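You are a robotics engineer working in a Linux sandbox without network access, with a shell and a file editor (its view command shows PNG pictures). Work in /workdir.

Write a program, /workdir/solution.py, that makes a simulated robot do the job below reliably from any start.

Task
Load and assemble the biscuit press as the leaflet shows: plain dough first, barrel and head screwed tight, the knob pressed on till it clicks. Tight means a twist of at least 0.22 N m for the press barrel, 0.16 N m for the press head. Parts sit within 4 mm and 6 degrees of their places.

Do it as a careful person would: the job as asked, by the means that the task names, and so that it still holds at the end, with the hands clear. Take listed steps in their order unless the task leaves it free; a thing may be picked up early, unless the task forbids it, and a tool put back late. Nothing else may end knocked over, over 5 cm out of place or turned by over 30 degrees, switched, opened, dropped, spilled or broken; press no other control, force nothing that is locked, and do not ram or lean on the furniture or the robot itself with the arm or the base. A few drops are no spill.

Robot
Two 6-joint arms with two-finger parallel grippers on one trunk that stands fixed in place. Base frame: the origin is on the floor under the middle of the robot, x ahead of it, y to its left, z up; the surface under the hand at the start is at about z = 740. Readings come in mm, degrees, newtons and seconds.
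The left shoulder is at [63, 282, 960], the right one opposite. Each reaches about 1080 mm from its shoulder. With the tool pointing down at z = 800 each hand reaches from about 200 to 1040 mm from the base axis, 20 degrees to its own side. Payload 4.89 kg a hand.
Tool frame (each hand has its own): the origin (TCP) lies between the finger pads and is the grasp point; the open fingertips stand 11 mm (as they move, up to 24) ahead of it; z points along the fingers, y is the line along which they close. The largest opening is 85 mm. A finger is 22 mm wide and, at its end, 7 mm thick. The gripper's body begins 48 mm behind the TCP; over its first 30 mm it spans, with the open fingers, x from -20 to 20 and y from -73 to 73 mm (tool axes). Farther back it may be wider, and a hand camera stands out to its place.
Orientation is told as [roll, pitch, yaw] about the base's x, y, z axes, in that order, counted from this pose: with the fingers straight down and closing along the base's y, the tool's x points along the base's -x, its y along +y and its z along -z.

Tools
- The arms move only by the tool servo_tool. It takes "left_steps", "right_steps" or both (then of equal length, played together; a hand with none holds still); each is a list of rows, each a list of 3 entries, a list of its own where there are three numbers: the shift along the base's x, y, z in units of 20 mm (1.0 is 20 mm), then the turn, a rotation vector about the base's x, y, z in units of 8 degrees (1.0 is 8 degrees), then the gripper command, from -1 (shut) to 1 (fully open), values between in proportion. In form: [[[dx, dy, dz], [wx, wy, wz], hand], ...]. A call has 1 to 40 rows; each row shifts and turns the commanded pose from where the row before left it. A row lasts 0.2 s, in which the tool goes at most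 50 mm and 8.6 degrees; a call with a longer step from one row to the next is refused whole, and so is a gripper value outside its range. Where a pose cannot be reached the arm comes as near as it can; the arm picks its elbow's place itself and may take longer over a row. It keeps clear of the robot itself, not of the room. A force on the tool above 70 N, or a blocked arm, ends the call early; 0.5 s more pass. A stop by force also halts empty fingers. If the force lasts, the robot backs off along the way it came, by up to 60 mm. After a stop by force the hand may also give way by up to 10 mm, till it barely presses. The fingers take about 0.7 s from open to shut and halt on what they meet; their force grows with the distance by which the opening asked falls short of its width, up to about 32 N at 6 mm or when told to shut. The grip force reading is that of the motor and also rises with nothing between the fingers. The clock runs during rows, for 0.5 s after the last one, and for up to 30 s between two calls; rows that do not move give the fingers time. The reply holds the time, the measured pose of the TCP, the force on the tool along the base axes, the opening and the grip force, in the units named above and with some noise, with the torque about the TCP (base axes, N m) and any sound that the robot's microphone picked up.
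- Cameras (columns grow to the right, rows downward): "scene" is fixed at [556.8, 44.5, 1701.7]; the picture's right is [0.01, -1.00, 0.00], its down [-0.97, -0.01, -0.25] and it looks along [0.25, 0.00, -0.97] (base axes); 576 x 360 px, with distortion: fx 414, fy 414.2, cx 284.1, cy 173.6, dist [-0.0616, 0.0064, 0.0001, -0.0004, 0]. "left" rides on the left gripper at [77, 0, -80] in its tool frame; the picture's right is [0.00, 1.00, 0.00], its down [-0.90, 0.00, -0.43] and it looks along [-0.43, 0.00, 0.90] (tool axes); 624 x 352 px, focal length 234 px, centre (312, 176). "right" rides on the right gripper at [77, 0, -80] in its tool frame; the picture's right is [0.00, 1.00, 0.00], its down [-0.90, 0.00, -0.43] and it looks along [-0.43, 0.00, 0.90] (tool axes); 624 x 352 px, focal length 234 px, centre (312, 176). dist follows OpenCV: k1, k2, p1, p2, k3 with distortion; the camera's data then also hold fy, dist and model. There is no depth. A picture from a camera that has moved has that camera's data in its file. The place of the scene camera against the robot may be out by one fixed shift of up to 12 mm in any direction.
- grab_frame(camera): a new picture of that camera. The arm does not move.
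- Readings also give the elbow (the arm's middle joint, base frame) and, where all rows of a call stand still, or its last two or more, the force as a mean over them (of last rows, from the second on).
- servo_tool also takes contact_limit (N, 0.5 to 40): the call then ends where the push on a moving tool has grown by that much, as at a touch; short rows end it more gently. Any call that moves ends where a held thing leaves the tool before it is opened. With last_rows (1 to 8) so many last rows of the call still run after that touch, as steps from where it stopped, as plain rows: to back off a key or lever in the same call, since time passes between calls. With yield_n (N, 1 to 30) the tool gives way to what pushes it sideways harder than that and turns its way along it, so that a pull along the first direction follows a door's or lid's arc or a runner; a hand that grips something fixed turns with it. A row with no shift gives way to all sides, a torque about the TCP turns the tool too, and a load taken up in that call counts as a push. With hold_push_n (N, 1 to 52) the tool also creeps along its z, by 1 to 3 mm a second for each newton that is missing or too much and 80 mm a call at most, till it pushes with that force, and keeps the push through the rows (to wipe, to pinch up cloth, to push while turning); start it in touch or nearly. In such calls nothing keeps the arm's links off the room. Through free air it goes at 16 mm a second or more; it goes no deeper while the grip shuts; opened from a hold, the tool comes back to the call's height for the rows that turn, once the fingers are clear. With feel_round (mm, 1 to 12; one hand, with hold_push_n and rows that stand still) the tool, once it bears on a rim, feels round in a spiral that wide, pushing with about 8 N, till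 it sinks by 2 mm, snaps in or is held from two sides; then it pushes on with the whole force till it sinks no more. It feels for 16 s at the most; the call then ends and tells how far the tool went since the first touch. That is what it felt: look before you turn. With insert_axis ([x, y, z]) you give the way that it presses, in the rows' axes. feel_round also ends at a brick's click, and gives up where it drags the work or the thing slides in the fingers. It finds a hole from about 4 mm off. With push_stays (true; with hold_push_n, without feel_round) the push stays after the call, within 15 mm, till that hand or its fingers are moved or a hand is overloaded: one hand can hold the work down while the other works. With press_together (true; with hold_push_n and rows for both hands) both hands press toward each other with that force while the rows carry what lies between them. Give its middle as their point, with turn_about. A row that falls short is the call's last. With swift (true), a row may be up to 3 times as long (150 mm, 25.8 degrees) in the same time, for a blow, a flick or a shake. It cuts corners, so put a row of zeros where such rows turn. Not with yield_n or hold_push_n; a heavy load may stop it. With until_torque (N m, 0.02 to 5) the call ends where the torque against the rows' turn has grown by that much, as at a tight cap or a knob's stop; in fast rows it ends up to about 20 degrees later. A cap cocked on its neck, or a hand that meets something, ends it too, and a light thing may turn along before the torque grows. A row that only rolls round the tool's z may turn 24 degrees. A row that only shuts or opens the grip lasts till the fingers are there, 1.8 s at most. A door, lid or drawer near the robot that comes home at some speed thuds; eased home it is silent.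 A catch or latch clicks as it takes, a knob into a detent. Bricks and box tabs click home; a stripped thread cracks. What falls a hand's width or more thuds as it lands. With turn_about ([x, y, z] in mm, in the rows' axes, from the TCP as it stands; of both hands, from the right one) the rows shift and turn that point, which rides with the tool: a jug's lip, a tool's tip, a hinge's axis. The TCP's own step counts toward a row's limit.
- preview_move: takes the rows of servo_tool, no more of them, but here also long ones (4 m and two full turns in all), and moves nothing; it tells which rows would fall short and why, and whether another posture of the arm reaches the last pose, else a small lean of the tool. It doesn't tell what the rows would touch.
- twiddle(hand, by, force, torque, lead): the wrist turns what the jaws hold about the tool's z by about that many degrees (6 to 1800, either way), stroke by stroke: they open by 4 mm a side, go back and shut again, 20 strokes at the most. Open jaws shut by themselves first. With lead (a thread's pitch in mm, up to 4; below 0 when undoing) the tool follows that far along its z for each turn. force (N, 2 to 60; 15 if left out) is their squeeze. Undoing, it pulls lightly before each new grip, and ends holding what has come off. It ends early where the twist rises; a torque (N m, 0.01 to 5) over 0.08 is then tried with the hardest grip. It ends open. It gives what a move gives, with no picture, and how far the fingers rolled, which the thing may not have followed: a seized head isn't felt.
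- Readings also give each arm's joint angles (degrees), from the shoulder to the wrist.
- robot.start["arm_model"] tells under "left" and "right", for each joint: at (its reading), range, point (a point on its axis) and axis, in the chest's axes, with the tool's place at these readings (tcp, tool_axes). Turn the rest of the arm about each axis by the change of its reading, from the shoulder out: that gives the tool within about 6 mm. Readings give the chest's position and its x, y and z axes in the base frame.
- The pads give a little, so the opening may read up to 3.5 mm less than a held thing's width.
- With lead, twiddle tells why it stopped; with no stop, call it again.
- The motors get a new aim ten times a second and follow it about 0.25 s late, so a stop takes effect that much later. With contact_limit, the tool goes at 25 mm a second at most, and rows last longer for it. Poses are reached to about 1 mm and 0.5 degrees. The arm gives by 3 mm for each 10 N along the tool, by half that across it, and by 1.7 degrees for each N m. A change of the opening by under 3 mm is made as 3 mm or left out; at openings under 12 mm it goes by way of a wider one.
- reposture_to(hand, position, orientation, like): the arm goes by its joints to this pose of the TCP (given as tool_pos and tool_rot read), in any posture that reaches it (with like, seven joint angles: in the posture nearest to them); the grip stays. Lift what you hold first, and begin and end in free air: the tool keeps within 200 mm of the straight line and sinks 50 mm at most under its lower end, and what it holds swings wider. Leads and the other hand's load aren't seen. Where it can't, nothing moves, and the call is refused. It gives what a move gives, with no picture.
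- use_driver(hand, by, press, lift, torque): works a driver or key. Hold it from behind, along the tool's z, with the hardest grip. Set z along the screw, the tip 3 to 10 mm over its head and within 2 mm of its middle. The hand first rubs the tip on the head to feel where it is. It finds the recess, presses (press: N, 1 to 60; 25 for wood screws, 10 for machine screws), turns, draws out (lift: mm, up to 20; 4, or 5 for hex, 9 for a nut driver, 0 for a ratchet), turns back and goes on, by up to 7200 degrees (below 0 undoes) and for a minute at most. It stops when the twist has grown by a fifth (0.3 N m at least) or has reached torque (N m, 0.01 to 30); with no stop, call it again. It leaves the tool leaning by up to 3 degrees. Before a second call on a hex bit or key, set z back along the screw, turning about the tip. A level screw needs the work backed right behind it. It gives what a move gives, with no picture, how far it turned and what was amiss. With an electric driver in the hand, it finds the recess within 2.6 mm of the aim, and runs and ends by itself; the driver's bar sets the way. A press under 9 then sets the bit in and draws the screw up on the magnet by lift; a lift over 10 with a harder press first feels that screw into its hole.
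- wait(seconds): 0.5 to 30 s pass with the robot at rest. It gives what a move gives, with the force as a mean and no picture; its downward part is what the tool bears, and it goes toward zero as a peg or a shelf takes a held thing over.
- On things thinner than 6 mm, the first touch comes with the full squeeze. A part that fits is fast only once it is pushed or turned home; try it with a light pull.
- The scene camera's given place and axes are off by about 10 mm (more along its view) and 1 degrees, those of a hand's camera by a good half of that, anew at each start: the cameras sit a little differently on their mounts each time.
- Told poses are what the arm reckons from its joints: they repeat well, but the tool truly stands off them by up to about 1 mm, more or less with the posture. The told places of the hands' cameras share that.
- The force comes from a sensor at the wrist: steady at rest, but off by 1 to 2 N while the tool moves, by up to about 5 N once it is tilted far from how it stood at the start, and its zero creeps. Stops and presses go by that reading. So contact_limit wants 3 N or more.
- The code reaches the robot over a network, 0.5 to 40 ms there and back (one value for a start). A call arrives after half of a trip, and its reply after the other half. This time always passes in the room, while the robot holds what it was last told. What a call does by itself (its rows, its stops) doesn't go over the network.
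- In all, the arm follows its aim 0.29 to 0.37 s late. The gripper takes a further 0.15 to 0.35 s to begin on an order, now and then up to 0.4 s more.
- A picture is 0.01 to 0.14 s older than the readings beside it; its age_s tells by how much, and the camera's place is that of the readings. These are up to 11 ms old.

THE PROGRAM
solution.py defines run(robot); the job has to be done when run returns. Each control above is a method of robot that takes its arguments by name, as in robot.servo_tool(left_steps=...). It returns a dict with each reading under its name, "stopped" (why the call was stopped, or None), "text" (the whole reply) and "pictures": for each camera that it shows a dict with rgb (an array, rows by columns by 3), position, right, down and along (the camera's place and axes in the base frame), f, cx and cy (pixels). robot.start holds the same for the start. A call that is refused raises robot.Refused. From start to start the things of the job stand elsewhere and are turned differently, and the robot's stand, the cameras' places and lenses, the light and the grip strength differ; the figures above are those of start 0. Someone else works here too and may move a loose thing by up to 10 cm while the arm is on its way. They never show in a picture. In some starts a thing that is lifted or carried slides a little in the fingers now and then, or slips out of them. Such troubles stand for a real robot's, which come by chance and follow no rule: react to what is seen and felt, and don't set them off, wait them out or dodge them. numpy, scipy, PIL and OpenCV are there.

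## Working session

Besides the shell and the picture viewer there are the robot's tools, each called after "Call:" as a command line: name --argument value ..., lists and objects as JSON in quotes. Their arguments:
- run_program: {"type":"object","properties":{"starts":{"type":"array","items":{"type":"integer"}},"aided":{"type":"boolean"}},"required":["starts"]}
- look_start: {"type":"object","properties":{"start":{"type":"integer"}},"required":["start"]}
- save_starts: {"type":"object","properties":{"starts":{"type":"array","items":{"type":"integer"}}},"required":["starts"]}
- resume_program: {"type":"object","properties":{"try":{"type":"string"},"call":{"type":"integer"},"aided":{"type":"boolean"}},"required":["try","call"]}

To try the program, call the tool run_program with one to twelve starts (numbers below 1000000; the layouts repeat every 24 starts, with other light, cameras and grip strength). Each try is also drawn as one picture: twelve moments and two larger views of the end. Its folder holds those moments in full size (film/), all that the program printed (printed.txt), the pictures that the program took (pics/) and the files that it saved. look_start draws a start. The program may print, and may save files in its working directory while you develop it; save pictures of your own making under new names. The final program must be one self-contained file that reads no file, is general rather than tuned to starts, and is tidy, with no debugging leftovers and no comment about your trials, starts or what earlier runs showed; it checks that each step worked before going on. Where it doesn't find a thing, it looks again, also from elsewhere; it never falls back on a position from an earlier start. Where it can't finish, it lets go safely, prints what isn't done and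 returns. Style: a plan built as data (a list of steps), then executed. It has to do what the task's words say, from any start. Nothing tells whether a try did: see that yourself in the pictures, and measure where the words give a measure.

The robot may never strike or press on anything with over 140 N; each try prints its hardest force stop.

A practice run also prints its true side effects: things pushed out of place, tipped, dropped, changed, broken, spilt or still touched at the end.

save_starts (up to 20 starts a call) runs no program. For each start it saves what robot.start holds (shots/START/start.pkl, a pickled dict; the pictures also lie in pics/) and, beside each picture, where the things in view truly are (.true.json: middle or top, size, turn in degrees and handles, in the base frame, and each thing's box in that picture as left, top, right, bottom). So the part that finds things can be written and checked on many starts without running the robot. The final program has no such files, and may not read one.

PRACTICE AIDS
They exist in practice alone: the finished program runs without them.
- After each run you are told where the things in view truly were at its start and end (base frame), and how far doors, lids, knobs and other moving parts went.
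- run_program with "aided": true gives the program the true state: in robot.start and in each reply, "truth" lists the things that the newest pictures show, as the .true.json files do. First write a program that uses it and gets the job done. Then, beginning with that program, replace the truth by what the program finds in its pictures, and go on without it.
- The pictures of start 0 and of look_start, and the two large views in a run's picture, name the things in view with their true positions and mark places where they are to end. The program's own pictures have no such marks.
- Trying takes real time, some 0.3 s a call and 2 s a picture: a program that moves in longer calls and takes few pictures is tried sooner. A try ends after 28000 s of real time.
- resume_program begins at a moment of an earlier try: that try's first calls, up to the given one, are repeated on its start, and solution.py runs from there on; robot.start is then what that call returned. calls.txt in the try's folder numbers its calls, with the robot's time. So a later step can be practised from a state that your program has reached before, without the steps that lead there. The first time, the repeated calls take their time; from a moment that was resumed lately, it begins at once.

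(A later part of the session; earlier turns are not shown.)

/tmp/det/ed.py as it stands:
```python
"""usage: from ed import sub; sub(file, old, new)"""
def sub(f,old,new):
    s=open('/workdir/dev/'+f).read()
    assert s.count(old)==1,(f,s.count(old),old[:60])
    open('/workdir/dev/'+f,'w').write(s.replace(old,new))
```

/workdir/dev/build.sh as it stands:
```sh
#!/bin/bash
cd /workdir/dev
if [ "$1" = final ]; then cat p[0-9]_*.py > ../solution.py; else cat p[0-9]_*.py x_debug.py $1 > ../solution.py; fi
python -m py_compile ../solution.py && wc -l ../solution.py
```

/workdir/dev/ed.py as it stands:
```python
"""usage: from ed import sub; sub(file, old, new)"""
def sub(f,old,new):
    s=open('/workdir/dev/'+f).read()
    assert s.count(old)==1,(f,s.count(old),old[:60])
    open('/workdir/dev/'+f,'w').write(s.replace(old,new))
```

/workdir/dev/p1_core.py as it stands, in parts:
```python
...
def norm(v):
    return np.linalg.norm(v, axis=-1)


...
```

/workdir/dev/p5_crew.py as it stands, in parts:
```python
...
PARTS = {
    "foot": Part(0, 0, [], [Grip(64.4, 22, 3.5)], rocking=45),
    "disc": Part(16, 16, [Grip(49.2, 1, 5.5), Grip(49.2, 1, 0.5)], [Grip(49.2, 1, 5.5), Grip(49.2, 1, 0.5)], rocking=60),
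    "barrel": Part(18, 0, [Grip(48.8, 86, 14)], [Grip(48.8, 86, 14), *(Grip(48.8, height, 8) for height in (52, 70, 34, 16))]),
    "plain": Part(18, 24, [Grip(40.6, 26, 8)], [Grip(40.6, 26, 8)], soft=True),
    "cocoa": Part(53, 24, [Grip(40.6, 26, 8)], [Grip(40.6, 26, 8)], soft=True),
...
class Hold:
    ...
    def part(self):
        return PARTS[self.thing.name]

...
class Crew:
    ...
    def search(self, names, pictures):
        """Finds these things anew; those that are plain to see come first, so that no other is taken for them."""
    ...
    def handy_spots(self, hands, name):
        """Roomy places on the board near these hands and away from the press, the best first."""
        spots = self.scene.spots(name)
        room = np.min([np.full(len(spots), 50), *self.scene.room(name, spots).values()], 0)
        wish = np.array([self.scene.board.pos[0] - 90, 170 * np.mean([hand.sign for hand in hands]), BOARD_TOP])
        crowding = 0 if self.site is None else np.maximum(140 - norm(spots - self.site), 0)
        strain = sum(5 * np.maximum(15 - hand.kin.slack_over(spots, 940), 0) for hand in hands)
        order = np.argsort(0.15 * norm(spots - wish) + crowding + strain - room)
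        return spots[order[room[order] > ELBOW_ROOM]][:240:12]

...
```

```bash
cd /workdir/dev; cat > /tmp/e.py <<'EOF'
from ed import sub
sub('p5_crew.py', """        order = np.argsort(0.15 * norm(spots - wish) + crowding + strain - room)
""", """        tried = sum(60 * (norm((spots - old.pos)[:, :2]) < 60) for old in self.tried if old.thing.name == name and old.lean ** 2 > 900)
        order = np.argsort(0.15 * norm(spots - wish) + crowding + strain + PARTS[name].soft * tried - room)
""")
EOF
PYTHONPATH=.:$PYTHONPATH python /tmp/e.py; timeout 280 python dry.py -v 208 | cut -c1-700; cat p4_finding.py
```

```text
208 ok picks 15 foot 776,-5 19s slack -3 hands (9, 'tighten the head') | no tip cocoa
    foot:r0 >(776,-5,0) disc:l0 barrel:l0 [r az110 z801] plain:r16 tip False knob:r0 >(656,-173,0) tip False cocoa:r-45 >(668,-89,90) tip False cocoa:r-45 >(668,-89,90) tip False cocoa:r45 >(824,-137,90) tip True cocoa:r24 piston:r-15 >(740,-149,0) piston:r0 head:l15 >(704,175,0) head:l0 [r az110 z833] rod:l0 knob:r0 [l az-65 z918]


# ------------------------------------------------------------------------------------- finding

# The shades of each colour: mean, then spread, of log brightness, redness and yellowness.
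COLOURS = {
    "marble": [(-0.15, 0.0, 0.0, 0.35, 0.015, 0.015)],
    "green": [(-0.75, -0.15, 0.10, 0.45, 0.025, 0.02)],
    "copper": [(-1.3, 0.32, 0.17, 0.45, 0.10, 0.04), (-0.7, 0.23, 0.16, 0.3, 0.045, 0.022),
               (-0.2, 0.15, 0.14, 0.3, 0.05, 0.025)],
    "yellow": [(0.0, 0.025, 0.10, 0.25, 0.015, 0.02), (-0.55, 0.04, 0.14, 0.35, 0.02, 0.025)],
    "brown": [(-1.4, 0.18, 0.07, 0.45, 0.06, 0.025), (-2.3, 0.10, 0.04, 0.3, 0.05, 0.025)],
    "white": [(0.1, -0.01, 0.0, 0.2, 0.012, 0.012), (-0.6, -0.01, 0.015, 0.35, 0.02, 0.02)],
    "steel": [(-0.1, -0.01, 0.0, 0.35, 0.015, 0.015), (-0.8, -0.05, 0.04, 0.5, 0.05, 0.03),
              (-1.8, -0.15, 0.11, 0.45, 0.06, 0.04)],
    "black": [(-1.65, 0.0, 0.0, 0.5, 0.025, 0.025)],
    "tan": [(-0.5, 0.10, 0.125, 0.33, 0.022, 0.02)],
}
SEARCH_ORDER = ["foot", "holder", "head", "plain", "cocoa", "knob", "barrel", "disc", "rod", "piston"]
IN_HOLDER = {"disc": (30.0, 40.0), "rod": (40.0, 6.0)}  # distance from its middle, height of the underside
TWO_ENDED = ("disc", "barrel", "plain", "cocoa")  # both ends look alike
TOP_GUESS = heading(-55) + 3 * UP  # until more is known, the end that points this way is taken for the top
GROOVE = 99.0  # its height on the rod
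GOOD_MATCH, SURE_MATCH = 0.3, 0.6
PROPPED = (70, 110, 155)  # tilts at which a thing may lie against another, or against the board's edge
LEANING = 27.0  # the tilt of a thing that stands half off the board
WORK_AREA = (195.0, 460.0)  # half its depth and width, around the board's middle
LEAFLET_FOOT, WALL = 168.0, 570.0  # ahead of and to the left of the board's middle
DOOR_LEVER = np.array([-350.0, 590.0, 280.0])  # from the board's middle


def find_board(pictures):
    """The board, roughly, from its green; None unless the pictures show all of it."""
    cell, origin = 4.0, np.array([200.0, -1000.0])
    seen = np.zeros((500, 300), np.uint8)
    ground = np.stack([*np.meshgrid(np.arange(300), np.arange(500)), np.zeros(seen.shape)], -1) * cell
    for picture in pictures:
        red, green, blue = np.moveaxis(cv2.GaussianBlur(picture.rgb.astype(np.float32), (0, 0), 1.0), -1, 0)
        mask = ((green > 1.25 * red + 4) & (green > 1.08 * blue + 2)).astype(np.uint8)
        seen |= picture.sample(mask, picture.project(ground + at_height(origin, BOARD_TOP)))
    count, labels, stats, _ = cv2.connectedComponentsWithStats(cv2.morphologyEx(seen, cv2.MORPH_OPEN, np.ones((3, 3))))
    if count < 2:
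        return None
    patch = np.argwhere(labels == 1 + stats[1:, cv2.CC_STAT_AREA].argmax())[:, ::-1] * cell + origin
    centre, size, angle = cv2.minAreaRect(patch.astype(np.float32))
    if norm(np.sort(size) - 2 * SHAPES["board"].stretch) > 60:
        return None
    return Thing("board", at_height(centre, TABLE_TOP), turn(((angle + 45) % 90 - 45) * UP))


def peaks(score, count, apart):
    score, found = score.copy(), []
    for _ in range(count):
        found.append(np.unravel_index(score.argmax(), score.shape))
        cv2.circle(score, (int(found[-1][1]), int(found[-1][0])), int(apart), -1e9, -1)
    return found


def groove_contrast(rod, height, pictures):
    """How sharply the rod's sheen changes at a height, as it does at the groove under its top."""
    outward, changes = np.array([heading(angle) for angle in range(0, 360, 10)]), []
    for picture in pictures:
        facing = outward[outward @ unit(((picture.eye - rod.pos) @ rod.rot) * [1, 1, 0]) > 0.5]
        pixels = picture.project(rod.placed(rod.shape.radius * facing + np.multiply.outer((height - 2, height + 2), UP)[:, None]))
        changes += list(norm(np.subtract(*picture.sample(picture.tones, pixels)))[picture.sample(picture.open, pixels).all(0)])
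    return np.sum(changes) / (len(changes) + 1)


def best_of(pairs, count):
    return [item for _, item in sorted(pairs, key=lambda pair: -pair[0])[:count]]


class Scene:
    """What is known of the things on the table, and how to find them in pictures."""

    def __init__(self, board):
        self.board = board
        self.things = {}
        self.former = {}  # where things were before they were looked for anew
        self.tops = dict.fromkeys(TWO_ENDED, TOP_GUESS)
        self.white = {}  # each camera's colour of the table top
        self.summit = None  # the middle of the top of the half-built press

    def floor(self, points, margin=-0.5):
        local = (points - self.board.pos) @ self.board.rot
        return np.where((np.abs(local[..., :2]) < self.board.shape.stretch + margin).all(-1), BOARD_TOP, TABLE_TOP)

    def support(self, points):
        """The height of what a thing with these points rests on: the floor, or the holder if its middle is over that."""
        holder = self.things.get("holder")
        if holder is None:
            return self.floor(points)
        over = holder.distance(points.mean(-2, keepdims=True) * [1, 1, 0] + holder.middle[2] * UP) < 0
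        return np.where(over, holder.pos[2] + holder.shape.height, self.floor(points))

    def gap(self, points, ignore, most):
        """Distance to the nearest thing, to the leaflet that leans behind the board, or to the wall and its door."""
        x, y, z = np.moveaxis((points - self.board.pos) @ self.board.rot, -1, 0)
        to_room = [0.8 * (LEAFLET_FOOT - x) + 0.6 * z, WALL - y, norm((points - self.board.pos - DOOR_LEVER) * [0.5, 1, 1]) - 80]
        gap = np.minimum(np.minimum.reduce(to_room), most)
        for thing in self.others(*ignore):
            (x0, y0, z0), reach = (thing.middle - self.board.pos) @ self.board.rot, thing.shape.extent + most
            near = (z < z0 + reach) & (np.abs(y - y0) < reach) & (np.abs(x - x0) < reach)
            skim = 1.3 * UP * (thing.name == "holder")  # fingertips may skim over its top for what lies there
            gap[near] = np.minimum(gap[near], thing.distance(points[near] + skim))
        return gap

    def others(self, *names):
        return [thing for name, thing in self.things.items() if name not in names]

    def calibrate(self, pictures, hands):
        """Corrects the cameras' places by the board's edges and takes their white from the table top."""
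        rough, fits = find_board(pictures) or self.board, []
        for ahead in (0, 8, -8):  # a fit can catch on the table's edge, which runs close beside the board's
            board = rough.copy()
            board.nudge(ahead * heading(0))
            for hand in hands:
                hand.lens_fix, hand.lens_trust = np.zeros(6), np.diag(1 / LENS_SPREAD)
            adjust([board], pictures, [], standing_at(TABLE_TOP), (14, 10, 7, 5, 3, 2), hands)
            fits.append((self.outline(board, pictures), board, [(hand.lens_fix, hand.lens_trust) for hand in hands]))
        _, self.board, lenses = max(fits, key=lambda fit: fit[0])
        for hand, lens in zip(hands, lenses):
            hand.lens_fix, hand.lens_trust = lens
        strip = self.board.placed(np.array([[x, y * side, 0.0] for x in range(-140, 141, 10)
                                            for y in range(315, 376, 10) for side in (-1, 1)]))
        for hand in hands:
            views = [(picture, picture.project(strip)) for picture in pictures if picture.hand is hand]
            shades = [picture.sample(picture.rgb, pixels)[picture.sample(picture.open, pixels) > 0] for picture, pixels in views]
            self.white[hand.side] = np.median(np.vstack(shades), 0).astype(np.float32)

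    def odds(self, picture, colour):
        """For each pixel, the log odds that it shows this colour and not the bare board or table."""
        if not picture.odds:
            rgb = cv2.GaussianBlur(picture.rgb.astype(np.float32), (0, 0), 0.8) / self.white[picture.hand.side]
            total = rgb.sum(-1) + 0.15
            looks = np.dstack([np.log(total / 3.15), -np.diff(rgb) / total[..., None]])
            chance = {name: sum((1 + (((looks - shade[:3]) / shade[3:]) ** 2).sum(-1) / 6) ** -4.5 / shade[3:].prod()
                                for shade in np.float32(shades)) / len(shades) for name, shades in COLOURS.items()}
            bare = (chance["green"] * picture.silhouette(self.board, 3)
                    + chance["marble"] * ~picture.silhouette(self.board, -3)
                    + 0.1 * (sum(chance.values()) - chance["steel"]) + 5)
            chance["steel"] += chance["white"] + 0.3 * chance["black"] + 0.4 * bare  # it mirrors what is around it
            picture.odds = {name: np.log(np.minimum(value / bare, 10) + 0.1) * picture.open for name, value in chance.items()}
        return picture.odds[colour]

    def tinted(self, picture, points, hues):
        """Whether the points have a hue in this range, from red at 0 to yellow at 90, however dark they are."""
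        rgb = picture.sample(picture.rgb, picture.project(points)).mean(0) / self.white[picture.hand.side]
        tint = -np.diff(rgb) / rgb.sum()
        return norm(tint) > 0.04 and hues[0] < azimuth(tint) < hues[1]

    def unexplained(self, picture, name):
        """The odds for a thing's colour, but nothing where another known thing is seen."""
        odds = self.odds(picture, SHAPES[name].colour).copy()
        for other in self.others(name, *["holder"] * (name in IN_HOLDER)):
            odds[picture.silhouette(other, 1)] = 0
        return odds

    def seat_in_holder(self, thing):
        """The height of the thing's own seat in the holder, if it is there."""
        holder = self.things.get("holder")
        if thing.name in IN_HOLDER and holder and thing.tilt < 20 and holder.distance(at_height(thing.pos, holder.middle[2])) < 0:
            seat = holder.pos[2] + IN_HOLDER[thing.name][1]
            return seat if abs(thing.pos[2] - seat) < 3 else None
        return None

    def resting(self, thing):
        """The rule for a thing that rests on what is below it."""
        seat = self.seat_in_holder(thing)
        if seat is not None:
            rows, sides = standing_at(seat)(thing)
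            weight = np.array([1, 0.03, 0.03] if thing.name == "rod" else [1, 1, 1])
            return rows * weight[:, None], sides * weight
        if self.summit is not None and norm(thing.pos - self.summit) < 15:
            return standing_at(thing.pos[2])(thing)[0][1:], 30 * swing(thing.axis, UP)[:2]
        points = thing.placed(thing.shape.rings).reshape(-1, 3)
        floor = self.support(points)
        rest = min(thing.shape.rest_tilts, key=lambda tilt: abs(tilt - thing.tilt))
        apart = lambda: self.gap(np.vstack([points, thing.placed(thing.shape.skin)]), [thing.name], 9).min() > 6
        settled = abs(rest - thing.tilt) < 7 or (floor.min() == floor.max() and apart())
        if settled and rest in (0, 180):
            level = swing(thing.axis, UP * np.sign(thing.axis[2]))[:2]
            return np.eye(6)[2:5] * 30, 30 * np.r_[floor.max() + thing.shape.height / 2 - thing.middle[2], level]
        lowest = (points[:, 2] - floor).argmin()
        rows = [np.r_[UP, np.radians(np.cross(points[lowest] - thing.middle, UP))], np.r_[0, 0, 0, unit(np.cross(UP, thing.axis))]]
        weight = np.array([5.0, 2.0 * settled])
        return rows * weight[:, None], weight * [floor[lowest] - points[lowest, 2], rest - thing.tilt]

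    def odds_on(self, thing, pictures):
        """The odds of the thing's colour at the points of it that are in view; zero where another covers it."""
        views = [(picture, picture.project(thing.placed(thing.shape.skin))) for picture in pictures]
        return np.concatenate([[]] + [picture.sample(self.unexplained(picture, thing.name), pixels)[picture.sample(picture.open, pixels) > 0]
                                      for picture, pixels in views])

    def colour_share(self, thing, picture):
        """How much of what the picture should show of a thing has its colour."""
        odds = picture.sample(self.odds(picture, thing.shape.colour), picture.project(thing.placed(thing.shape.skin)))
        return np.count_nonzero(odds > 0) / (np.count_nonzero(odds) + 1)

    def gone(self, thing, pictures):
        """Whether the pictures clearly show something else where the thing should be."""
        odds = self.odds_on(thing, [picture for picture in pictures if norm(picture.eye - thing.middle) < 300])
        return np.count_nonzero(odds) > 70 and np.count_nonzero(odds > 0) < 0.12 * np.count_nonzero(odds)

    def outline(self, thing, pictures):
        """The share of a thing's edges that are where they are due."""
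        found = [edges for picture in pictures for edges in [picture.edges(thing, [self.board, *self.others()], 2)] if edges]
        return sum(edges.support for edges in found) / (sum(edges.length.sum() for edges in found) + 20)

    def match(self, thing, pictures):
        """How well the pictures bear out a pose, by edges and by colour: about 1 at best."""
        odds = self.odds_on(thing, pictures)
        shown = np.count_nonzero(odds)
        return self.outline(thing, pictures) * (1 + 0.35 * odds.sum() / (shown + 20)) * min(1, 3 * shown / (len(odds) + 1))

    def mirage(self, thing):
        """How much of a steel thing's match may come from edges that are not its own."""
        hull = thing.placed(thing.shape.hull)
        in_the_open = (self.floor(hull, margin=-12) == BOARD_TOP).all() and self.gap(hull, [thing.name], 9).min() > 4
        if thing.name == "rod" and thing.tilt > 20:
            return 0.12 if in_the_open else 0.33
        return {"barrel": 0.1, "disc": 0.2}.get(thing.name, 0)

    def fit(self, thing, pictures, reaches=(5, 3, 2, 1.5)):
        adjust([thing], pictures, [self.board, *self.others()], self.resting, reaches)
        if thing.axis @ self.tops.get(thing.name, STILL) < 0:
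            thing.flip()
        return self.match(thing, pictures)

    def ground(self, cell):
        """A grid over the part of the table where things may be."""
        x, y = np.meshgrid(*[np.arange(-half, half, cell) for half in WORK_AREA])
        return self.board.placed(np.stack([x, y, 0 * x], -1))

    def spots(self, name):
        """A grid of the places where a thing can stand wholly on the board."""
        spots = self.ground(12.0).reshape(-1, 3) + (BOARD_TOP - TABLE_TOP) * UP
        return spots[self.floor(spots, margin=-SHAPES[name].radius - 10) == BOARD_TOP]

    def room(self, name, spots):
        """The gap that a thing at these spots would leave to each of the others."""
        column = spots + np.multiply.outer((2, 20, 40), UP)[:, None]
        return {other.name: other.distance(column).min(0) - SHAPES[name].radius for other in self.others(name)}

    def leads(self, name, pictures):
        """The odds of a thing's colour as a function of points, and the (spot, tilt) pairs that are worth trying."""
        shape, odds = SHAPES[name], [self.unexplained(picture, name) for picture in pictures]
        colour_at = lambda points: sum(p.sample(image, p.project(points)) for p, image in zip(pictures, odds))
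        ground = self.ground(3.0)
        ground[..., 2] = self.floor(ground) + min(shape.radius, shape.height / 2)
        score = cv2.GaussianBlur(np.maximum(colour_at(ground), 0), (0, 0), min(shape.extent, 3 * shape.radius + norm(shape.stretch)) / 8)
        leads = []
        for spot in [ground[peak] for peak in peaks(score, 3, shape.extent / 2.5)]:
            propped = self.gap(spot[None], [name], 99)[0] < shape.extent or self.floor(spot, shape.extent) > self.floor(spot, -shape.extent)
            tilts = [0] if name == "holder" else [LEANING, *shape.rest_tilts, *PROPPED * int(propped)]
            leads += [(spot, tilt) for tilt in tilts if tilt <= 90 or name not in TWO_ENDED]
        return colour_at, leads

    def by_colour(self, name, pictures):
        """Likely poses: resting poses around the spots of the thing's colour, tuned to cover it."""
        shape, random, found = SHAPES[name], np.random.default_rng(0), []
        colour_at, leads = self.leads(name, pictures)
        for spot, tilt in leads:
            tries = np.c_[np.tile(spot[:2], (12, 1)), np.arange(12) * 30]
            for spread in (1, 0.6, 0.3, 0.15):
                tries = np.repeat(tries, 10, 0)
                tries += spread * random.normal(size=tries.shape) * [shape.extent / 3, shape.extent / 3, 25]
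                rots = turn(tries[:, 2:] * UP) @ turn([0, tilt, 0])
                points = (shape.skin - UP * shape.height / 2) @ rots.transpose(0, 2, 1) + (tries * [1, 1, 0])[:, None]
                height = (self.support(points) - points[..., 2]).max(1)
                merit = colour_at(points + height[:, None, None] * UP).mean(1)
                best = np.argsort(-merit)[:12]
                tries = tries[best]
            middle, rot = at_height(tries[0], height[best[0]]), rots[best[0]]
            found.append((merit[best[0]], Thing(name, middle - rot[:, 2] * shape.height / 2, rot)))
        return best_of(found, 5)

    def by_outline(self, name, pictures):
        """Likely poses by their edges: resting at the spots of the thing's colour, leaning off the board, or on the holder."""
        shape, (depth, width), found = SHAPES[name], self.board.shape.stretch, []
        shifts = np.array(list(product(np.arange(-24, 25, 3.0), np.arange(-24, 25, 3.0), [0])))
        tries = [(spot, tilt, yaw) for spot, tilt in self.leads(name, pictures)[1] for yaw in range(0, 360, 15 if tilt % 180 else 360)]
        for yaw, out, along in ((0, depth, width), (90, width, depth), (180, depth, width), (270, width, depth)):
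            tries += [(self.board.placed(out * heading(yaw) + aside * heading(yaw + 90) + 20 * UP), LEANING, yaw)
                      for aside in np.arange(-along, along + 40, 45)]
        if name in IN_HOLDER and "holder" in self.things:
            tries += [(self.things["holder"].placed(np.array([along, 0, 35])), tilt, yaw) for along in (-45, 0, 45)
                      for tilt in (0 if name == "disc" else 90, 16) for yaw in range(0, 360, 15 if tilt else 360)]
        for spot, tilt, yaw in tries:
            thing = Thing(name, STILL, self.board.rot @ turn(yaw * UP) @ turn([0, tilt, 0]))
            thing.nudge(spot - thing.middle)
            hull = thing.placed(shape.hull[::2]) + shifts[:, None]
            moves = shifts + (self.support(hull) - hull[..., 2]).max(1)[:, None] * UP
            showing = [picture for picture in pictures if picture.sample(picture.open, picture.project(spot[None]))[0]]
            nearest = sorted(showing, key=lambda picture: norm(picture.eye - spot))[:4]
            merit = sum((picture.sweep(thing, moves) for picture in nearest), np.zeros(len(moves)))
            thing.nudge(moves[merit.argmax()])
            found.append((merit.max(), thing))
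        return best_of(found, 8)

    def by_rims(self, name, pictures, cell=1.5):
        """Likely upright poses, from round edges of the right size at the right heights."""
        profile, ground, found = SHAPES[name].profile, self.ground(cell), []
        rims = profile[(profile[:, 1] > np.roll(profile[:, 1], 1)) & (profile[:, 0] > np.roll(profile[:, 0], -1))]
        offsets = np.mgrid[-33:34, -33:34][::-1].astype(np.float32) * cell
        distance = np.hypot(*offsets) + 1e-3
        for floor in (BOARD_TOP, TABLE_TOP):
            score = 0
            for radius, height in rims:
                tensor = 0
                for picture in pictures:
                    pixels = picture.project(ground + (floor - TABLE_TOP + height) * UP)
                    grain = picture.grain(picture.sample(picture.tones, pixels))
                    tensor = tensor + np.moveaxis(grain, -1, 0) * picture.sample(picture.open, pixels)
                ring = np.exp(-((distance - radius) / cell) ** 2)
                kernels = np.stack([offsets[0] ** 2 - offsets[1] ** 2, 2 * offsets[0] * offsets[1]]) * ring / distance ** 2
                score = score + sum(cv2.filter2D(part, -1, kernel) for part, kernel in zip(tensor, kernels)) / ring.sum()
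            found += [Thing(name, at_height(ground[spot], floor)) for spot in peaks(score, 3, 15)]
        return found

    def raised(self, name, pictures):
        """Likely poses off the board: in the holder, or on top of the press for a part that has slipped there."""
        if name in IN_HOLDER and "holder" in self.things:
            along, height = IN_HOLDER[name]
            return [Thing(name, self.things["holder"].placed(np.array([side * along, 0, height]))) for side in (-1, 1)]
        if name in ("barrel", "head", "knob") and self.summit is not None:
            return [Thing(name, self.summit - sunk * UP) for sunk in (2, 10)]
        return []

    def as_before(self, name, pictures):
        return [self.former[name].copy()] if name in self.former else []

    def forget(self, name):
        if name in self.things:
            self.former[name] = self.things.pop(name)

    def search(self, name, pictures, least):
        """Looks for a thing that is not among the known ones, and adds it if it matches at least so well."""
        solid, random = self.others(*["holder"] * (name in IN_HOLDER)), np.random.default_rng(0)
        best, best_match = None, 0.0

        def consider(thing):
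            nonlocal best, best_match
            match = self.fit(thing, pictures) - self.mirage(thing)
            if (match > best_match and (np.abs((thing.middle - self.board.pos) @ self.board.rot)[:2] < WORK_AREA).all()
                    and all(other.distance(thing.placed(thing.shape.skin)).min() > -3 for other in solid)):
                best, best_match = thing, match

        for source in (self.raised, self.by_colour, self.by_rims, self.by_outline, self.as_before):
            for thing in source(name, pictures):
                consider(thing)
            for _ in range(10):  # a fit can catch on a wrong edge nearby
                if 0.12 < best_match < 0.8:
                    thing = best.copy()
                    thing.nudge(random.normal(size=3) * [3.5, 3.5, 0], random.normal() * 7 * UP)
                    consider(thing)
            if best_match > SURE_MATCH:
                break
        if best_match > least:
            self.things[name] = best
            if name == "rod" and best.tilt > 20 and groove_contrast(best, GROOVE, pictures) < groove_contrast(best, best.shape.height - GROOVE, pictures):
                best.flip()
```

```bash
cd /workdir/dev; cat > /tmp/e.py <<'EOF'
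from ed import sub
sub('p5_crew.py', """        tried = sum(60 * (norm((spots - old.pos)[:, :2]) < 60) for old in self.tried if old.thing.name == name and old.lean ** 2 > 900)
        order = np.argsort(0.15 * norm(spots - wish) + crowding + strain + PARTS[name].soft * tried - room)
""", """        untipped = [old.pos for old in self.tried if old.thing.name == name and old.part.soft and abs(old.lean) > 30]
        repeats = sum(norm((spots - pos)[:, :2]) < 60 for pos in untipped)  # a log is not laid where it has lain in vain
        order = np.argsort(0.15 * norm(spots - wish) + crowding + strain + 60 * repeats - room)
""")
EOF
PYTHONPATH=.:$PYTHONPATH python /tmp/e.py; ./build.sh final; awk '{ if (length($0)>130) n++; if (length($0)>120) m++ } END {print m, n}' ../solution.py; awk 'length($0)>130 {print FILENAME": "FNR": "length($0)}' p[0-9]_*.py | tr '\n' ';'; python -m pyflakes ../solution.py 2>&1 | head; python - <<'EOF'
import ast,re
src=open('/workdir/solution.py').read()
t=ast.parse(src)
names=set()
for n in ast.walk(t):
    if isinstance(n,(ast.FunctionDef,ast.ClassDef)): names.add(n.name)
for n in t.body:
    if isinstance(n,ast.Assign):
        for x in ast.walk(n.targets[0]):
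            if isinstance(x,ast.Name): names.add(x.id)
print('unused',[n for n in names if len(re.findall(r'\b'+n+r'\b',src))<2])
print([l for l in src.splitlines() if re.search(r'start \d|trial|debug|truth|open\(|earlier|run \d',l)])
EOF
```

```text
2127 ../solution.py
61 18
p3_vision.py: 92: 133;p4_finding.py: 185: 131;p4_finding.py: 192: 141;p4_finding.py: 251: 137;p4_finding.py: 254: 140;p4_finding.py: 282: 135;p4_finding.py: 361: 154;p5_crew.py: 36: 139;p5_crew.py: 158: 133;p5_crew.py: 221: 136;p5_crew.py: 301: 143;p5_crew.py: 304: 131;p5_crew.py: 405: 134;p5_crew.py: 488: 141;p5_crew.py: 513: 131;p5_crew.py: 531: 139;p6_steps.py: 147: 150;p6_steps.py: 431: 131;
python3.13: No module named pyflakes
unused ['on_plane']
[]
```

```bash
cd /workdir/dev; cat p2_shapes.py p3_vision.py
```

```text
# ---------------------------------------------------------------------------------- the things

class Shape:
    """A solid of revolution about z, or with a stretch a block with rounded corners.

    The profile lists (radius, height) corners: along the underside outward, up, and back in.
    """
    CELL, MARGIN, FACETS = 0.25, 50.0, 48

    def __init__(self, colour, profile, stretch=(0.0, 0.0), pitch=3.0):
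        self.colour, self.profile, self.stretch = colour, np.array(profile, float), np.array(stretch)
        self.radius, self.height = self.profile.max(0)
        self.extent = math.hypot(self.radius + norm(self.stretch), self.height / 2)
        self.build_field()
        self.build_edges(pitch)
        self.build_skin()
        hull = cv2.convexHull(np.float32([*self.profile, (0, 0), (0, self.height)]))[:, 0]
        self.rest_tilts = [0.0] + [math.degrees(math.atan2(dz, dr)) for dr, dz in np.roll(hull, -1, 0) - hull
                                   if dz > 8] + [180.0]

    def build_field(self):
        size = ((self.profile.max(0) + 2 * self.MARGIN) / self.CELL).astype(int)
        solid = np.zeros(size[::-1], np.uint8)
        for half in (self.profile, self.profile * [-1, 1]):
            cv2.fillPoly(solid, [np.round((half + self.MARGIN) / self.CELL).astype(np.int32)], 1)
        away = lambda mask: cv2.distanceTransform(mask, cv2.DIST_L2, cv2.DIST_MASK_PRECISE)
        self.field = (away(1 - solid) - away(solid)) * self.CELL

    def build_edges(self, pitch):
        """Samples every edge of a mesh, with its direction and the normals of its two faces."""
        def circle(offset):
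            angle = (np.arange(self.FACETS) + offset) * 2 * np.pi / self.FACETS
            return np.stack([np.cos(angle), np.sin(angle)], -1)

        def spin(section, ring, stretch):
            flat = section[:, None, :1] * ring + np.sign(ring) * stretch
            return np.concatenate([flat, np.broadcast_to(section[:, None, 1:], flat.shape[:2] + (1,))], -1)

        self.rings = spin(self.profile, circle(0.5), self.stretch)
        faces = spin(unit(np.roll(self.profile, -1, 0) - self.profile)[:, ::-1] * [1, -1], circle(1), 0)
        start = np.concatenate([self.rings, self.rings]).reshape(-1, 3)
        span = np.concatenate([np.roll(self.rings, -1, 1), np.roll(self.rings, -1, 0)]).reshape(-1, 3) - start
        sides = np.stack([np.concatenate([faces, faces]),
                          np.concatenate([np.roll(faces, 1, 0), np.roll(faces, 1, 1)])], -2).reshape(-1, 2, 3)
        radius = self.profile[:, 0]
        real = np.repeat(np.r_[radius > 0, np.abs(faces[:, 0, 2]) < 0.99] & np.r_[radius >= 0, radius > 0], self.FACETS)
        count = np.ceil(norm(span) / pitch).astype(int) * real
        edge = np.repeat(np.arange(len(count)), count)
        share = np.concatenate([(np.arange(n) + 0.5) / n for n in count if n])
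        self.points = start[edge] + share[:, None] * span[edge]
        self.spans, self.sides = span[edge] / count[edge, None], sides[edge]
        convex = (np.cross(self.sides[:, 1], self.sides[:, 0]) * self.spans).sum(-1) < 0
        self.crease = convex & ((self.sides[:, 0] * self.sides[:, 1]).sum(-1) < 0.6)

    def build_skin(self, count=120):
        """A few points spread evenly over the surface."""
        following = np.roll(self.profile, -1, 0)
        girth = self.profile[:, 0] + following[:, 0] + self.stretch.sum()
        area = np.r_[0, np.cumsum(norm(following - self.profile) * girth)]
        share = np.linspace(0, area[-1], count + 2)[1:-1]
        radius, z = (np.interp(share, area, np.r_[values, values[0]]) for values in self.profile.T)
        ring = np.stack([np.cos(2.4 * np.arange(count)), np.sin(2.4 * np.arange(count))], -1)
        self.hull = self.rings[:, ::3].reshape(-1, 3)
        self.skin = np.c_[ring * radius[:, None] + np.clip(1.3 * ring, -1, 1) * self.stretch, z]

    def distance(self, points):
        """Signed distance of points in the shape's own frame."""
        flat = np.abs(points[..., :2]) - self.stretch if self.stretch.any() else points[..., :2]
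        radius = norm(np.maximum(flat, 0)) if self.stretch.any() else norm(flat)
        cells = (np.stack([points[..., 2], radius], -1) + self.MARGIN) / self.CELL + 0.5
        inside = np.clip(cells, 0, np.array(self.field.shape) - 1)
        return self.field[inside[..., 0].astype(int), inside[..., 1].astype(int)] + norm(cells - inside) * self.CELL


DOUGH = [(0, 0), (18.4, 0), (19.4, 1), (20, 9), (20, 26), (19.4, 34), (18.4, 35), (0, 35)]
SHAPES = {
    "foot": Shape("copper", [(28, 0), (46, 0), (46, 3), (33.3, 14), (32.2, 17), (32.2, 27), (26.3, 27),
                             (25, 24.5), (25, 16), (18.7, 15.5), (18.7, 14.9)]),
    "disc": Shape("steel", [(0, 0), (24.6, 0), (24.6, 2), (0, 2)]),
    "barrel": Shape("steel", [(22, 0), (24.4, 0), (24.4, 100), (22, 100)]),
    "plain": Shape("yellow", DOUGH),
    "cocoa": Shape("brown", DOUGH),
    "piston": Shape("white", [(0, 0), (21, 0), (21, 10), (11, 10), (11, 26), (7, 26), (5.6, 23), (5.6, 12), (0, 12)]),
    "head": Shape("copper", [(25, 0), (29.8, 0), (29.8, 13.5), (28.4, 16), (11, 16), (11, 26), (6.6, 26),
                             (5.6, 24), (5.6, 10), (25, 10)]),
    "rod": Shape("steel", [(0, 0), (3, 0), (5, 3), (5, 107.5), (3.5, 110), (0, 110)]),
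    "knob": Shape("black", [(0, 0), (11.5, 0), (11.5, 3), (17.5, 9.5), (17.5, 18.5), (15.3, 21.7), (3, 25), (0, 25)]),
    "holder": Shape("tan", [(0, 0), (1, 0), (1, 30), (0, 30)], stretch=(64, 24)),
    "board": Shape("green", [(0, 0), (1, 0), (1, 12), (0, 12)], stretch=(162.8, 296.7), pitch=8),
}
TABLE_TOP = 740.0
BOARD_TOP = TABLE_TOP + SHAPES["board"].height


@dataclass(eq=False)
class Thing:
    name: str
    pos: np.ndarray  # the middle of its underside
    rot: np.ndarray = field(default_factory=lambda: np.eye(3))

    @property
    def shape(self):
        return SHAPES[self.name]

    @property
    def axis(self):
        return self.rot[:, 2]

    @property
    def middle(self):
        return self.pos + self.axis * self.shape.height / 2

    @property
    def tilt(self):
        return angle_between(self.axis, UP)

    @property
    def lowest(self):
        return self.placed(self.shape.hull)[:, 2].min()

    def copy(self):
        return Thing(self.name, self.pos.copy(), self.rot.copy())

    def placed(self, points):
        return points @ self.rot.T + self.pos

    def carried(self, pos, rot):
        """The thing as it stands when the frame that it is given in has this pose."""
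        return Thing(self.name, rot @ self.pos + pos, rot @ self.rot)

    def seen_from(self, pos, rot):
        return Thing(self.name, (self.pos - pos) @ rot, rot.T @ self.rot)

    def distance(self, points):
        return self.shape.distance((points - self.pos) @ self.rot)

    def nudge(self, shift, spin=(0, 0, 0)):
        middle = self.middle + shift
        self.rot = turn(spin) @ self.rot
        self.pos = middle - self.axis * self.shape.height / 2

    def flip(self):
        self.nudge(STILL, 180 * self.rot[:, 0])

    def hides(self, points, eye, margin):
        """Which points it hides from the eye."""
        ray = unit(eye - points)
        along = ((self.middle - points) * ray).sum(-1)
        room = self.shape.extent ** 2 - ((self.middle - points) ** 2).sum(-1) + along ** 2
        half = np.sqrt(np.maximum(room, 0))
        top = self.placed(self.shape.rings)[..., 2].max()
        first, last = np.maximum(along - half, 1.5), np.minimum(along + half, (top - points[:, 2]) / np.maximum(ray[:, 2], 0.01))
        near = np.flatnonzero((room > 0) & (last > first))
        depth = np.linspace(first[near], last[near], 48).T
        hidden = np.zeros(len(points), bool)
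        hidden[near] = self.distance(points[near, None] + depth[..., None] * ray[near, None]).min(-1, initial=9) < margin
        return hidden


# -------------------------------------------------------------------------------------- seeing

class Picture:
    """One picture of a hand's camera, which follows later corrections of that camera's place."""

    def __init__(self, data, hand):
        self.hand, self.rgb = hand, data["rgb"]
        self.focal, self.centre = data["f"], np.array([data["cx"], data["cy"]]) - 0.5
        self.told_axes = np.array([data["right"], data["down"], data["along"]], float)
        self.tool_pos, self.tool_rot = hand.pos.copy(), self.told_axes.T @ hand.lens_axes
        self.told_eye = self.tool_pos + self.tool_rot @ LENS_PLACE
        red, green, blue = np.moveaxis(cv2.GaussianBlur(self.rgb.astype(np.float32), (0, 0), 0.6), -1, 0)
        self.tones = np.dstack([(red + green + blue) / 3, red - green, 0.7 * (blue - green)])
        self.open = np.ones(self.rgb.shape[:2], np.uint8)  # not covered by the hand's own fingers
        for low, high in hand_blocks(hand.opening)[:8]:
            corners = np.array([[x, y, z] for x in (low[0], high[0]) for y in (low[1], high[1])
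                                for z in (max(low[2], -62), high[2])])
            hull = cv2.convexHull(self.project(corners @ self.tool_rot.T + self.tool_pos).astype(np.int32))
            cv2.fillConvexPoly(self.open, hull, 0)
        self.open = cv2.erode(self.open, np.ones((5, 5), np.uint8), borderValue=0)
        self.odds, self.soft_grain = {}, None

    @property
    def eye(self):
        return self.told_eye + self.hand.lens_fix[:3] @ self.told_axes

    @property
    def axes(self):
        return self.told_axes @ turn(self.hand.lens_fix[3:] @ self.told_axes).T

    def project(self, points):
        local = (points - self.eye) @ self.axes.T
        return self.centre + self.focal * local[..., :2] / np.maximum(local[..., 2:], 1.0)

    def silhouette(self, thing, grow=0):
        mask = np.zeros(self.open.shape, np.uint8)
        rings = np.round(8 * self.project(thing.placed(thing.shape.rings))).astype(np.int32)
        for band in np.concatenate([rings, np.roll(rings, 1, 0)], 1):
            cv2.fillConvexPoly(mask, cv2.convexHull(band), 1, shift=3)
        brush = np.ones((2 * abs(grow) + 1,) * 2, np.uint8)
        return (cv2.dilate if grow > 0 else cv2.erode)(mask, brush) > 0

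    def on_plane(self, pixels, z):
        ray = np.concatenate([(pixels - self.centre) / self.focal, np.ones(pixels.shape[:-1] + (1,))], -1) @ self.axes
        return self.eye + ray * (z - self.eye[2]) / np.minimum(ray[..., 2:], -0.05)

    @staticmethod
    def sample(image, pixels):
        flat = pixels.reshape(len(pixels), -1, 2).astype(np.float32)
        return cv2.remap(image, flat, None, cv2.INTER_LINEAR).reshape(pixels.shape[:-1] + image.shape[2:])

    def edges(self, thing, others, reach):
        """Finds the thing's visible edges in the picture, at most reach pixels from where they are due."""
        shape, eye, axes = thing.shape, self.eye, self.axes
        facing = (shape.sides * ((eye - thing.pos) @ thing.rot - shape.points)[:, None]).sum(-1) > 0
        shown = (facing[:, 0] != facing[:, 1]) | (facing[:, 0] & shape.crease)
        if not shown.any():
            return None
        points, spans = thing.placed(shape.points[shown]), shape.spans[shown] @ thing.rot.T
        keep = self.sample(self.open, self.project(points)) > 0
        for other in [thing] + [o for o in others if o.name != thing.name]:
            keep[keep] = ~other.hides(points[keep], eye, -0.6 if other is thing else 0.5)
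        if keep.sum() < 6:
            return None
        points, spans = points[keep], spans[keep]
        pixels, local = self.project(points), (points - eye) @ axes.T
        slope = (axes[:2] - (local[:, :2] / local[:, 2:])[..., None] * axes[2]) * (self.focal / local[:, 2, None, None])
        run = (slope @ spans[..., None])[..., 0]
        along = unit(run)
        across = along[:, ::-1] * [1, -1]
        steps = np.arange(-reach - 1, reach + 1.01, 0.5)
        grid = (pixels[:, None, None] + steps[:, None, None] * across[:, None, None]
                + np.array([-1.0, 0.0, 1.0])[:, None] * along[:, None, None])
        tones = self.sample(self.tones, grid)
        change = norm((tones[:, 2:] - tones[:, :-2]).mean(2))
        skew = norm(tones[:, 2:-2, 2] - tones[:, 2:-2, 0]) / 2
        middle = change[:, 1:-1]
        clear = np.maximum(middle ** 2 - 2.5 * skew ** 2, 0) / (middle ** 2 + 5.0 ** 2)
        clear *= (middle >= change[:, :-2]) & (middle >= change[:, 2:])
        best, rows = (np.sqrt(middle * clear) * np.exp(-0.9 * (steps[2:-2] / reach) ** 2)).argmax(1), np.arange(len(points))
        before, top, after = (change[rows, best + k] for k in range(3))
        offset = steps[best + 2] + np.clip(0.25 * (after - before) / np.maximum(2 * top - before - after, 1e-3), -0.5, 0.5)
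        strength = clear[rows, best]
        return Edges(points, (across[:, None] @ slope)[:, 0], across, offset, norm(run), strength)

    @staticmethod
    def grain(tones):
        """The direction of the edge at each pixel, as a doubled angle so that both its senses count alike."""
        dx, dy = cv2.Sobel(tones, -1, 1, 0), cv2.Sobel(tones, -1, 0, 1)
        return np.dstack([(dx ** 2 - dy ** 2).sum(-1), (2 * dx * dy).sum(-1)]) / ((dx ** 2 + dy ** 2).sum(-1) + 40.0 ** 2)[..., None]

    def sweep(self, thing, moves):
        """For each of many small moves of a thing, the length of its edges that the picture bears out."""
        edges = self.edges(thing, [], 1)
        if edges is None:
            return np.zeros(len(moves))
        if self.soft_grain is None:
            self.soft_grain = cv2.GaussianBlur(self.grain(self.tones), (0, 0), 1.2) * self.open[..., None]
        x, y = edges.across[::3].T
        due = np.c_[x * x - y * y, 2 * x * y] * edges.length[::3, None] / (edges.length[::3].sum() + 10)
        return (self.sample(self.soft_grain, self.project(edges.points[::3] + moves[:, None])) * due).sum((1, 2))


@dataclass
class Edges:
    points: np.ndarray  # on the thing
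    pull: np.ndarray  # pixels across the edge for each millimetre that a point moves
    across: np.ndarray  # the direction across the edge in the picture
    offset: np.ndarray  # pixels from where the edge is due to where it was found
    length: np.ndarray
    strength: np.ndarray

    def jacobian(self, pivot):
        return np.hstack([self.pull, np.radians(np.cross(self.points - pivot, self.pull))])

    @property
    def support(self):
        """How many pixels of edge are where they are due."""
        return (self.length * self.strength * np.exp(-0.5 * (self.offset / 0.8) ** 2)).sum()


def adjust(things, pictures, others, rule, reaches=(5, 3, 2, 1.5), hands=()):
    """Fits the things' poses, and the given hands' cameras, to the edges in the pictures.

    rule(thing) gives what else is known of a pose: rows and right-hand sides, in standard deviations.
    """
    slots = {id(item): slice(6 * k, 6 * k + 6) for k, item in enumerate([*things, *hands])}
    size = 6 * len(slots)

    def spread(rows, item):
        wide = np.zeros((len(rows), size))
        wide[:, slots[id(item)]] = rows
        return wide

    lenses = {hand: hand.lens_fix for hand in hands}
    for reach in reaches:
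        rows, offsets, weights = [np.zeros((0, size))], [[]], [[]]
        for picture in pictures:
            for thing in things:
                edges = picture.edges(thing, others, reach)
                if edges is None:
                    continue
                rows.append(spread(edges.jacobian(thing.middle), thing))
                if picture.hand in hands:
                    frame = np.kron(np.eye(2), picture.told_axes.T)
                    rows[-1] -= spread(edges.jacobian(picture.eye) @ frame, picture.hand)
                offsets.append(edges.offset)
                weights.append(edges.strength * np.minimum(edges.length, 5) / 2)
        rows, offsets, weights = np.vstack(rows), np.concatenate(offsets), np.concatenate(weights)
        known = [(spread(a, thing), b) for thing in things for a, b in [rule(thing)]]
        known += [(spread(hand.lens_trust, hand), hand.lens_trust @ (lenses[hand] - hand.lens_fix)) for hand in hands]
        a, b = np.vstack([a for a, _ in known]), np.concatenate([b for _, b in known])
        step = np.zeros(size)
        for scale in np.geomspace(reach, max(0.35, reach / 5), 5):
            weighted = rows.T * weights / (1 + ((offsets - rows @ step) / scale) ** 2) ** 2
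            doubt = np.linalg.inv(weighted @ rows + a.T @ a + 0.01 * np.eye(size))
            step = doubt @ (weighted @ offsets + a.T @ b)
        for thing in things:
            thing.nudge(*step[slots[id(thing)]].reshape(2, 3))
        for hand in hands:
            hand.lens_fix = hand.lens_fix + step[slots[id(hand)]]
    for hand in hands:  # neighbouring edge points err alike, so trust the result less than it claims
        hand.lens_trust = np.linalg.cholesky(np.linalg.inv(doubt[slots[id(hand)], slots[id(hand)]])).T / 3


def standing_at(z):
    """The rule for a thing that stands upright at a known height."""
    return lambda thing: (np.eye(6)[2:5] * 30, 30 * np.r_[z - thing.pos[2], swing(thing.axis, UP)[:2]])


def only_shifted(thing):
    """The rule for a thing that can only have moved sideways."""
    return np.eye(6)[2:] * 30, np.zeros(4)
```

```bash
cd /workdir/dev; grep -n "on_plane" *.py | grep -v x_res | cut -c1-80; mkdir -p /tmp/pre && cp p[0-9]_*.py /tmp/pre/; awk 'length($0)>120 {print substr(FILENAME,1,2)":"FNR":"$0}' p[0-9]_*.py
```

```text
p3_vision.py:45:    def on_plane(self, pixels, z):
t_col.py:14:            gx,gy=np.meshgrid(np.arange(624.),np.arange(352.)); G=p.
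t_col.py:24:                if k=='foot': m&=norm((p.on_plane(np.stack([gx,gy],-
p1:322:        if self.hold and not self.hold.part.soft and (abs(self.opening - self.hold.width) > 4 or self.opening < self.asked + 0.8):
p2:154:        first, last = np.maximum(along - half, 1.5), np.minimum(along + half, (top - points[:, 2]) / np.maximum(ray[:, 2], 0.01))
p2:158:        hidden[near] = self.distance(points[near, None] + depth[..., None] * ray[near, None]).min(-1, initial=9) < margin
p3:82:        best, rows = (np.sqrt(middle * clear) * np.exp(-0.9 * (steps[2:-2] / reach) ** 2)).argmax(1), np.arange(len(points))
p3:84:        offset = steps[best + 2] + np.clip(0.25 * (after - before) / np.maximum(2 * top - before - after, 1e-3), -0.5, 0.5)
p3:92:        return np.dstack([(dx ** 2 - dy ** 2).sum(-1), (2 * dx * dy).sum(-1)]) / ((dx ** 2 + dy ** 2).sum(-1) + 40.0 ** 2)[..., None]
p4:64:        pixels = picture.project(rod.placed(rod.shape.radius * facing + np.multiply.outer((height - 2, height + 2), UP)[:, None]))
p4:65:        changes += list(norm(np.subtract(*picture.sample(picture.tones, pixels)))[picture.sample(picture.open, pixels).all(0)])
p4:89:        """The height of what a thing with these points rests on: the floor, or the holder if its middle is over that."""
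p4:99:        to_room = [0.8 * (LEAFLET_FOOT - x) + 0.6 * z, WALL - y, norm((points - self.board.pos - DOOR_LEVER) * [0.5, 1, 1]) - 80]
p4:128:            shades = [picture.sample(picture.rgb, pixels)[picture.sample(picture.open, pixels) > 0] for picture, pixels in views]
p4:143:            picture.odds = {name: np.log(np.minimum(value / bare, 10) + 0.1) * picture.open for name, value in chance.items()}
p4:162:        if thing.name in IN_HOLDER and holder and thing.tilt < 20 and holder.distance(at_height(thing.pos, holder.middle[2])) < 0:
p4:185:        rows = [np.r_[UP, np.radians(np.cross(points[lowest] - thing.middle, UP))], np.r_[0, 0, 0, unit(np.cross(UP, thing.axis))]]
p4:192:        return np.concatenate([[]] + [picture.sample(self.unexplained(picture, thing.name), pixels)[picture.sample(picture.open, pixels) > 0]
p4:207:        found = [edges for picture in pictures for edges in [picture.edges(thing, [self.board, *self.others()], 2)] if edges]
p4:214:        return self.outline(thing, pictures) * (1 + 0.35 * odds.sum() / (shown + 20)) * min(1, 3 * shown / (len(odds) + 1))
p4:251:        score = cv2.GaussianBlur(np.maximum(colour_at(ground), 0), (0, 0), min(shape.extent, 3 * shape.radius + norm(shape.stretch)) / 8)
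p4:254:            propped = self.gap(spot[None], [name], 99)[0] < shape.extent or self.floor(spot, shape.extent) > self.floor(spot, -shape.extent)
p4:279:        """Likely poses by their edges: resting at the spots of the thing's colour, leaning off the board, or on the holder."""
p4:282:        tries = [(spot, tilt, yaw) for spot, tilt in self.leads(name, pictures)[1] for yaw in range(0, 360, 15 if tilt % 180 else 360)]
p4:316:                kernels = np.stack([offsets[0] ** 2 - offsets[1] ** 2, 2 * offsets[0] * offsets[1]]) * ring / distance ** 2
p4:317:                score = score + sum(cv2.filter2D(part, -1, kernel) for part, kernel in zip(tensor, kernels)) / ring.sum()
p4:361:            if name == "rod" and best.tilt > 20 and groove_contrast(best, GROOVE, pictures) < groove_contrast(best, best.shape.height - GROOVE, pictures):
p5:30:    "disc": Part(16, 16, [Grip(49.2, 1, 5.5), Grip(49.2, 1, 0.5)], [Grip(49.2, 1, 5.5), Grip(49.2, 1, 0.5)], rocking=60),
p5:31:    "barrel": Part(18, 0, [Grip(48.8, 86, 14)], [Grip(48.8, 86, 14), *(Grip(48.8, height, 8) for height in (52, 70, 34, 16))]),
p5:36:    "rod": Part(100, 88, [Grip(10, 96, 11), Grip(10, 85, 3.5)], [Grip(10, height, 3.5) for height in (85, 55, 25, 100, 10)], slender=True),
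p5:141:            needed = np.minimum((at_ends[0], at_ends.min() if norm(pos - hand.pos) < 40 else wanted, at_ends[1]), wanted)
p5:143:                return [stop for stop, before in zip(stops[1:], stops) if norm(stop[0] - before[0]) > 0.5 or stop is overhead[1]]
p5:158:            gap = lambda sag: self.clearance(hand, leg[0] - sag * UP, leg[1], hand.opening, hand.hold.thing, en_route=True)[1:].min()
p5:221:            crisp = [thing for thing in scene.others() if thing.name in ("foot", "head", "piston", "disc", "barrel") and thing.tilt < 2]
p5:222:            adjust([scene.board, *crisp], pictures, scene.others(), lambda thing: standing_at(round(thing.pos[2]))(thing),
p5:256:        hidden = np.array([sum(other.hides(skin, eye[k], 0).mean() for other in self.scene.others(thing.name)) for k in usable])
p5:263:        for hand in sorted(self.hands, key=lambda hand: norm(thing.pos - hand.kin.base) + 0.1 * norm(thing.pos - hand.pos)):
p5:290:        if PARTS[thing.name].soft:  # square fingertips would land on it; the more they slant, the better they slide past
p5:301:                own = thing.distance(hand_points(round(opening)) @ rot[trying].transpose(0, 2, 1) + above[..., None, :]).min((0, 2), initial=9)
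p5:304:                    repeats = sum(norm(old.pos - pos[k]) < 25 and norm(turn_vector(old.rot @ rot[k].T)) < 25 for old in self.tried)
p5:306:                            + 10 * repeats + 0.02 * norm(hand.pos - pos[k]) + 0.02 * norm(turn_vector(rot[k] @ FINGERS_DOWN)))
p5:307:                    found.append(Hold(hand, thing.seen_from(pos[k], rot[k]), pos[k], rot[k], grip.width, opening, lean[k], cost))
p5:355:        between_pads = lambda thing: (frame, frame @ np.r_[expected.middle - thing.middle, swing(thing.axis, expected.axis)])
p5:401:                          for height, opening, carried in ((0, hold.width, None), (0, hold.opening, None), (5, hold.width, load),
p5:402:                                                           (HOVER / 2, hold.opening, load), (HOVER, hold.opening, load))], 0)
p5:405:                best = np.argmax(np.minimum(gap, 12) - 99 * (gap <= 3) + 10 * toward_arm - 0.01 * norm(turn_vector(rot @ hold.rot.T)))
p5:433:        repeats = sum(norm((spots - pos)[:, :2]) < 60 for pos in untipped)  # a log is not laid where it has lain in vain
p5:438:        """Stands a thing up at a place handy also for the takers, or lays it there with its top toward the arm, if it can."""
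p5:441:        holds = self.holds(thing, BALANCED_GRIPS[:self.tries(thing) + 1][-1:] if limp else part.moving, np.arange(-135, 136, 15))
p5:452:        """The ways to tip a lying log over a rim until it stands or falls onto that end: (merit, (hold, positions, rots))."""
p5:485:        """Moves a thing; if no hand gets at it, moves a part that crowds it instead, or else pushes it into the open."""
p5:488:        gaps = {other.name: other.distance(thing.placed(thing.shape.hull)).min() for other in self.scene.others(thing.name, "foot", "holder")
p5:513:                    yield room[-1] + 0.1 * (length - abs(lean)) + min(gap, 10) - 5 * share, (hand, start, rot, track[-1] + 5 * way)
p5:531:        gap = np.min([self.clearance(hold.hand, pos + h * UP, rot, hold.opening, ignore=[name, "foot", *self.fitted]) for h in heights], 0)
p6:62:    """Lowers the held part until its underside is so deep under the press's top, trying a little aside if it is caught."""
p6:64:    for aside in [STILL] + [0.8 * heading(angle) for angle in (0, 120, 240)] + [1.5 * heading(angle) for angle in (60, 180, 300)]:
p6:107:            above = [crew.other(hand).kin.slack(point + (lift + 80) * UP, upright(yaw + spin)) for spin in range(140, 201, 10)]
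p6:145:    cost = 999 * (slack < 2) + 2 * np.maximum(14 - slack, 0) + 0.1 * np.abs(spots[:, 1]) + 12 * (norm(spots - foot.pos) > 0)
p6:147:        cost += 0.3 * np.clip(45 - gap, 0, 45 - ELBOW_ROOM) + (gap < ELBOW_ROOM) * 25 if name in PARTS else 999 * (gap < 25) + np.maximum(50 - gap, 0)
p6:175:    """Whether a part has yet to be brought; one that is nowhere in sight, or was lost over the press, may be in there."""
p6:359:    """Turns a part tight while the other hand holds the part that it is screwed to, lifted to where that hand gets at it."""
p6:431:    Step("tighten the barrel", tighten, "barrel", dict(tight=0.22, against="foot", height=25, width=64.4, lifts=(22, 36, 50, 70))),
p6:436:    Step("tighten the head", tighten, "head", dict(tight=0.16, against="barrel", height=60, width=48.8, lifts=(0, 20, 40))),
p6:475:    holds = [hold for name in handles for hold in crew.holds(crew.known(name), PARTS[name].moving, np.arange(-60, 61, 15))]
```

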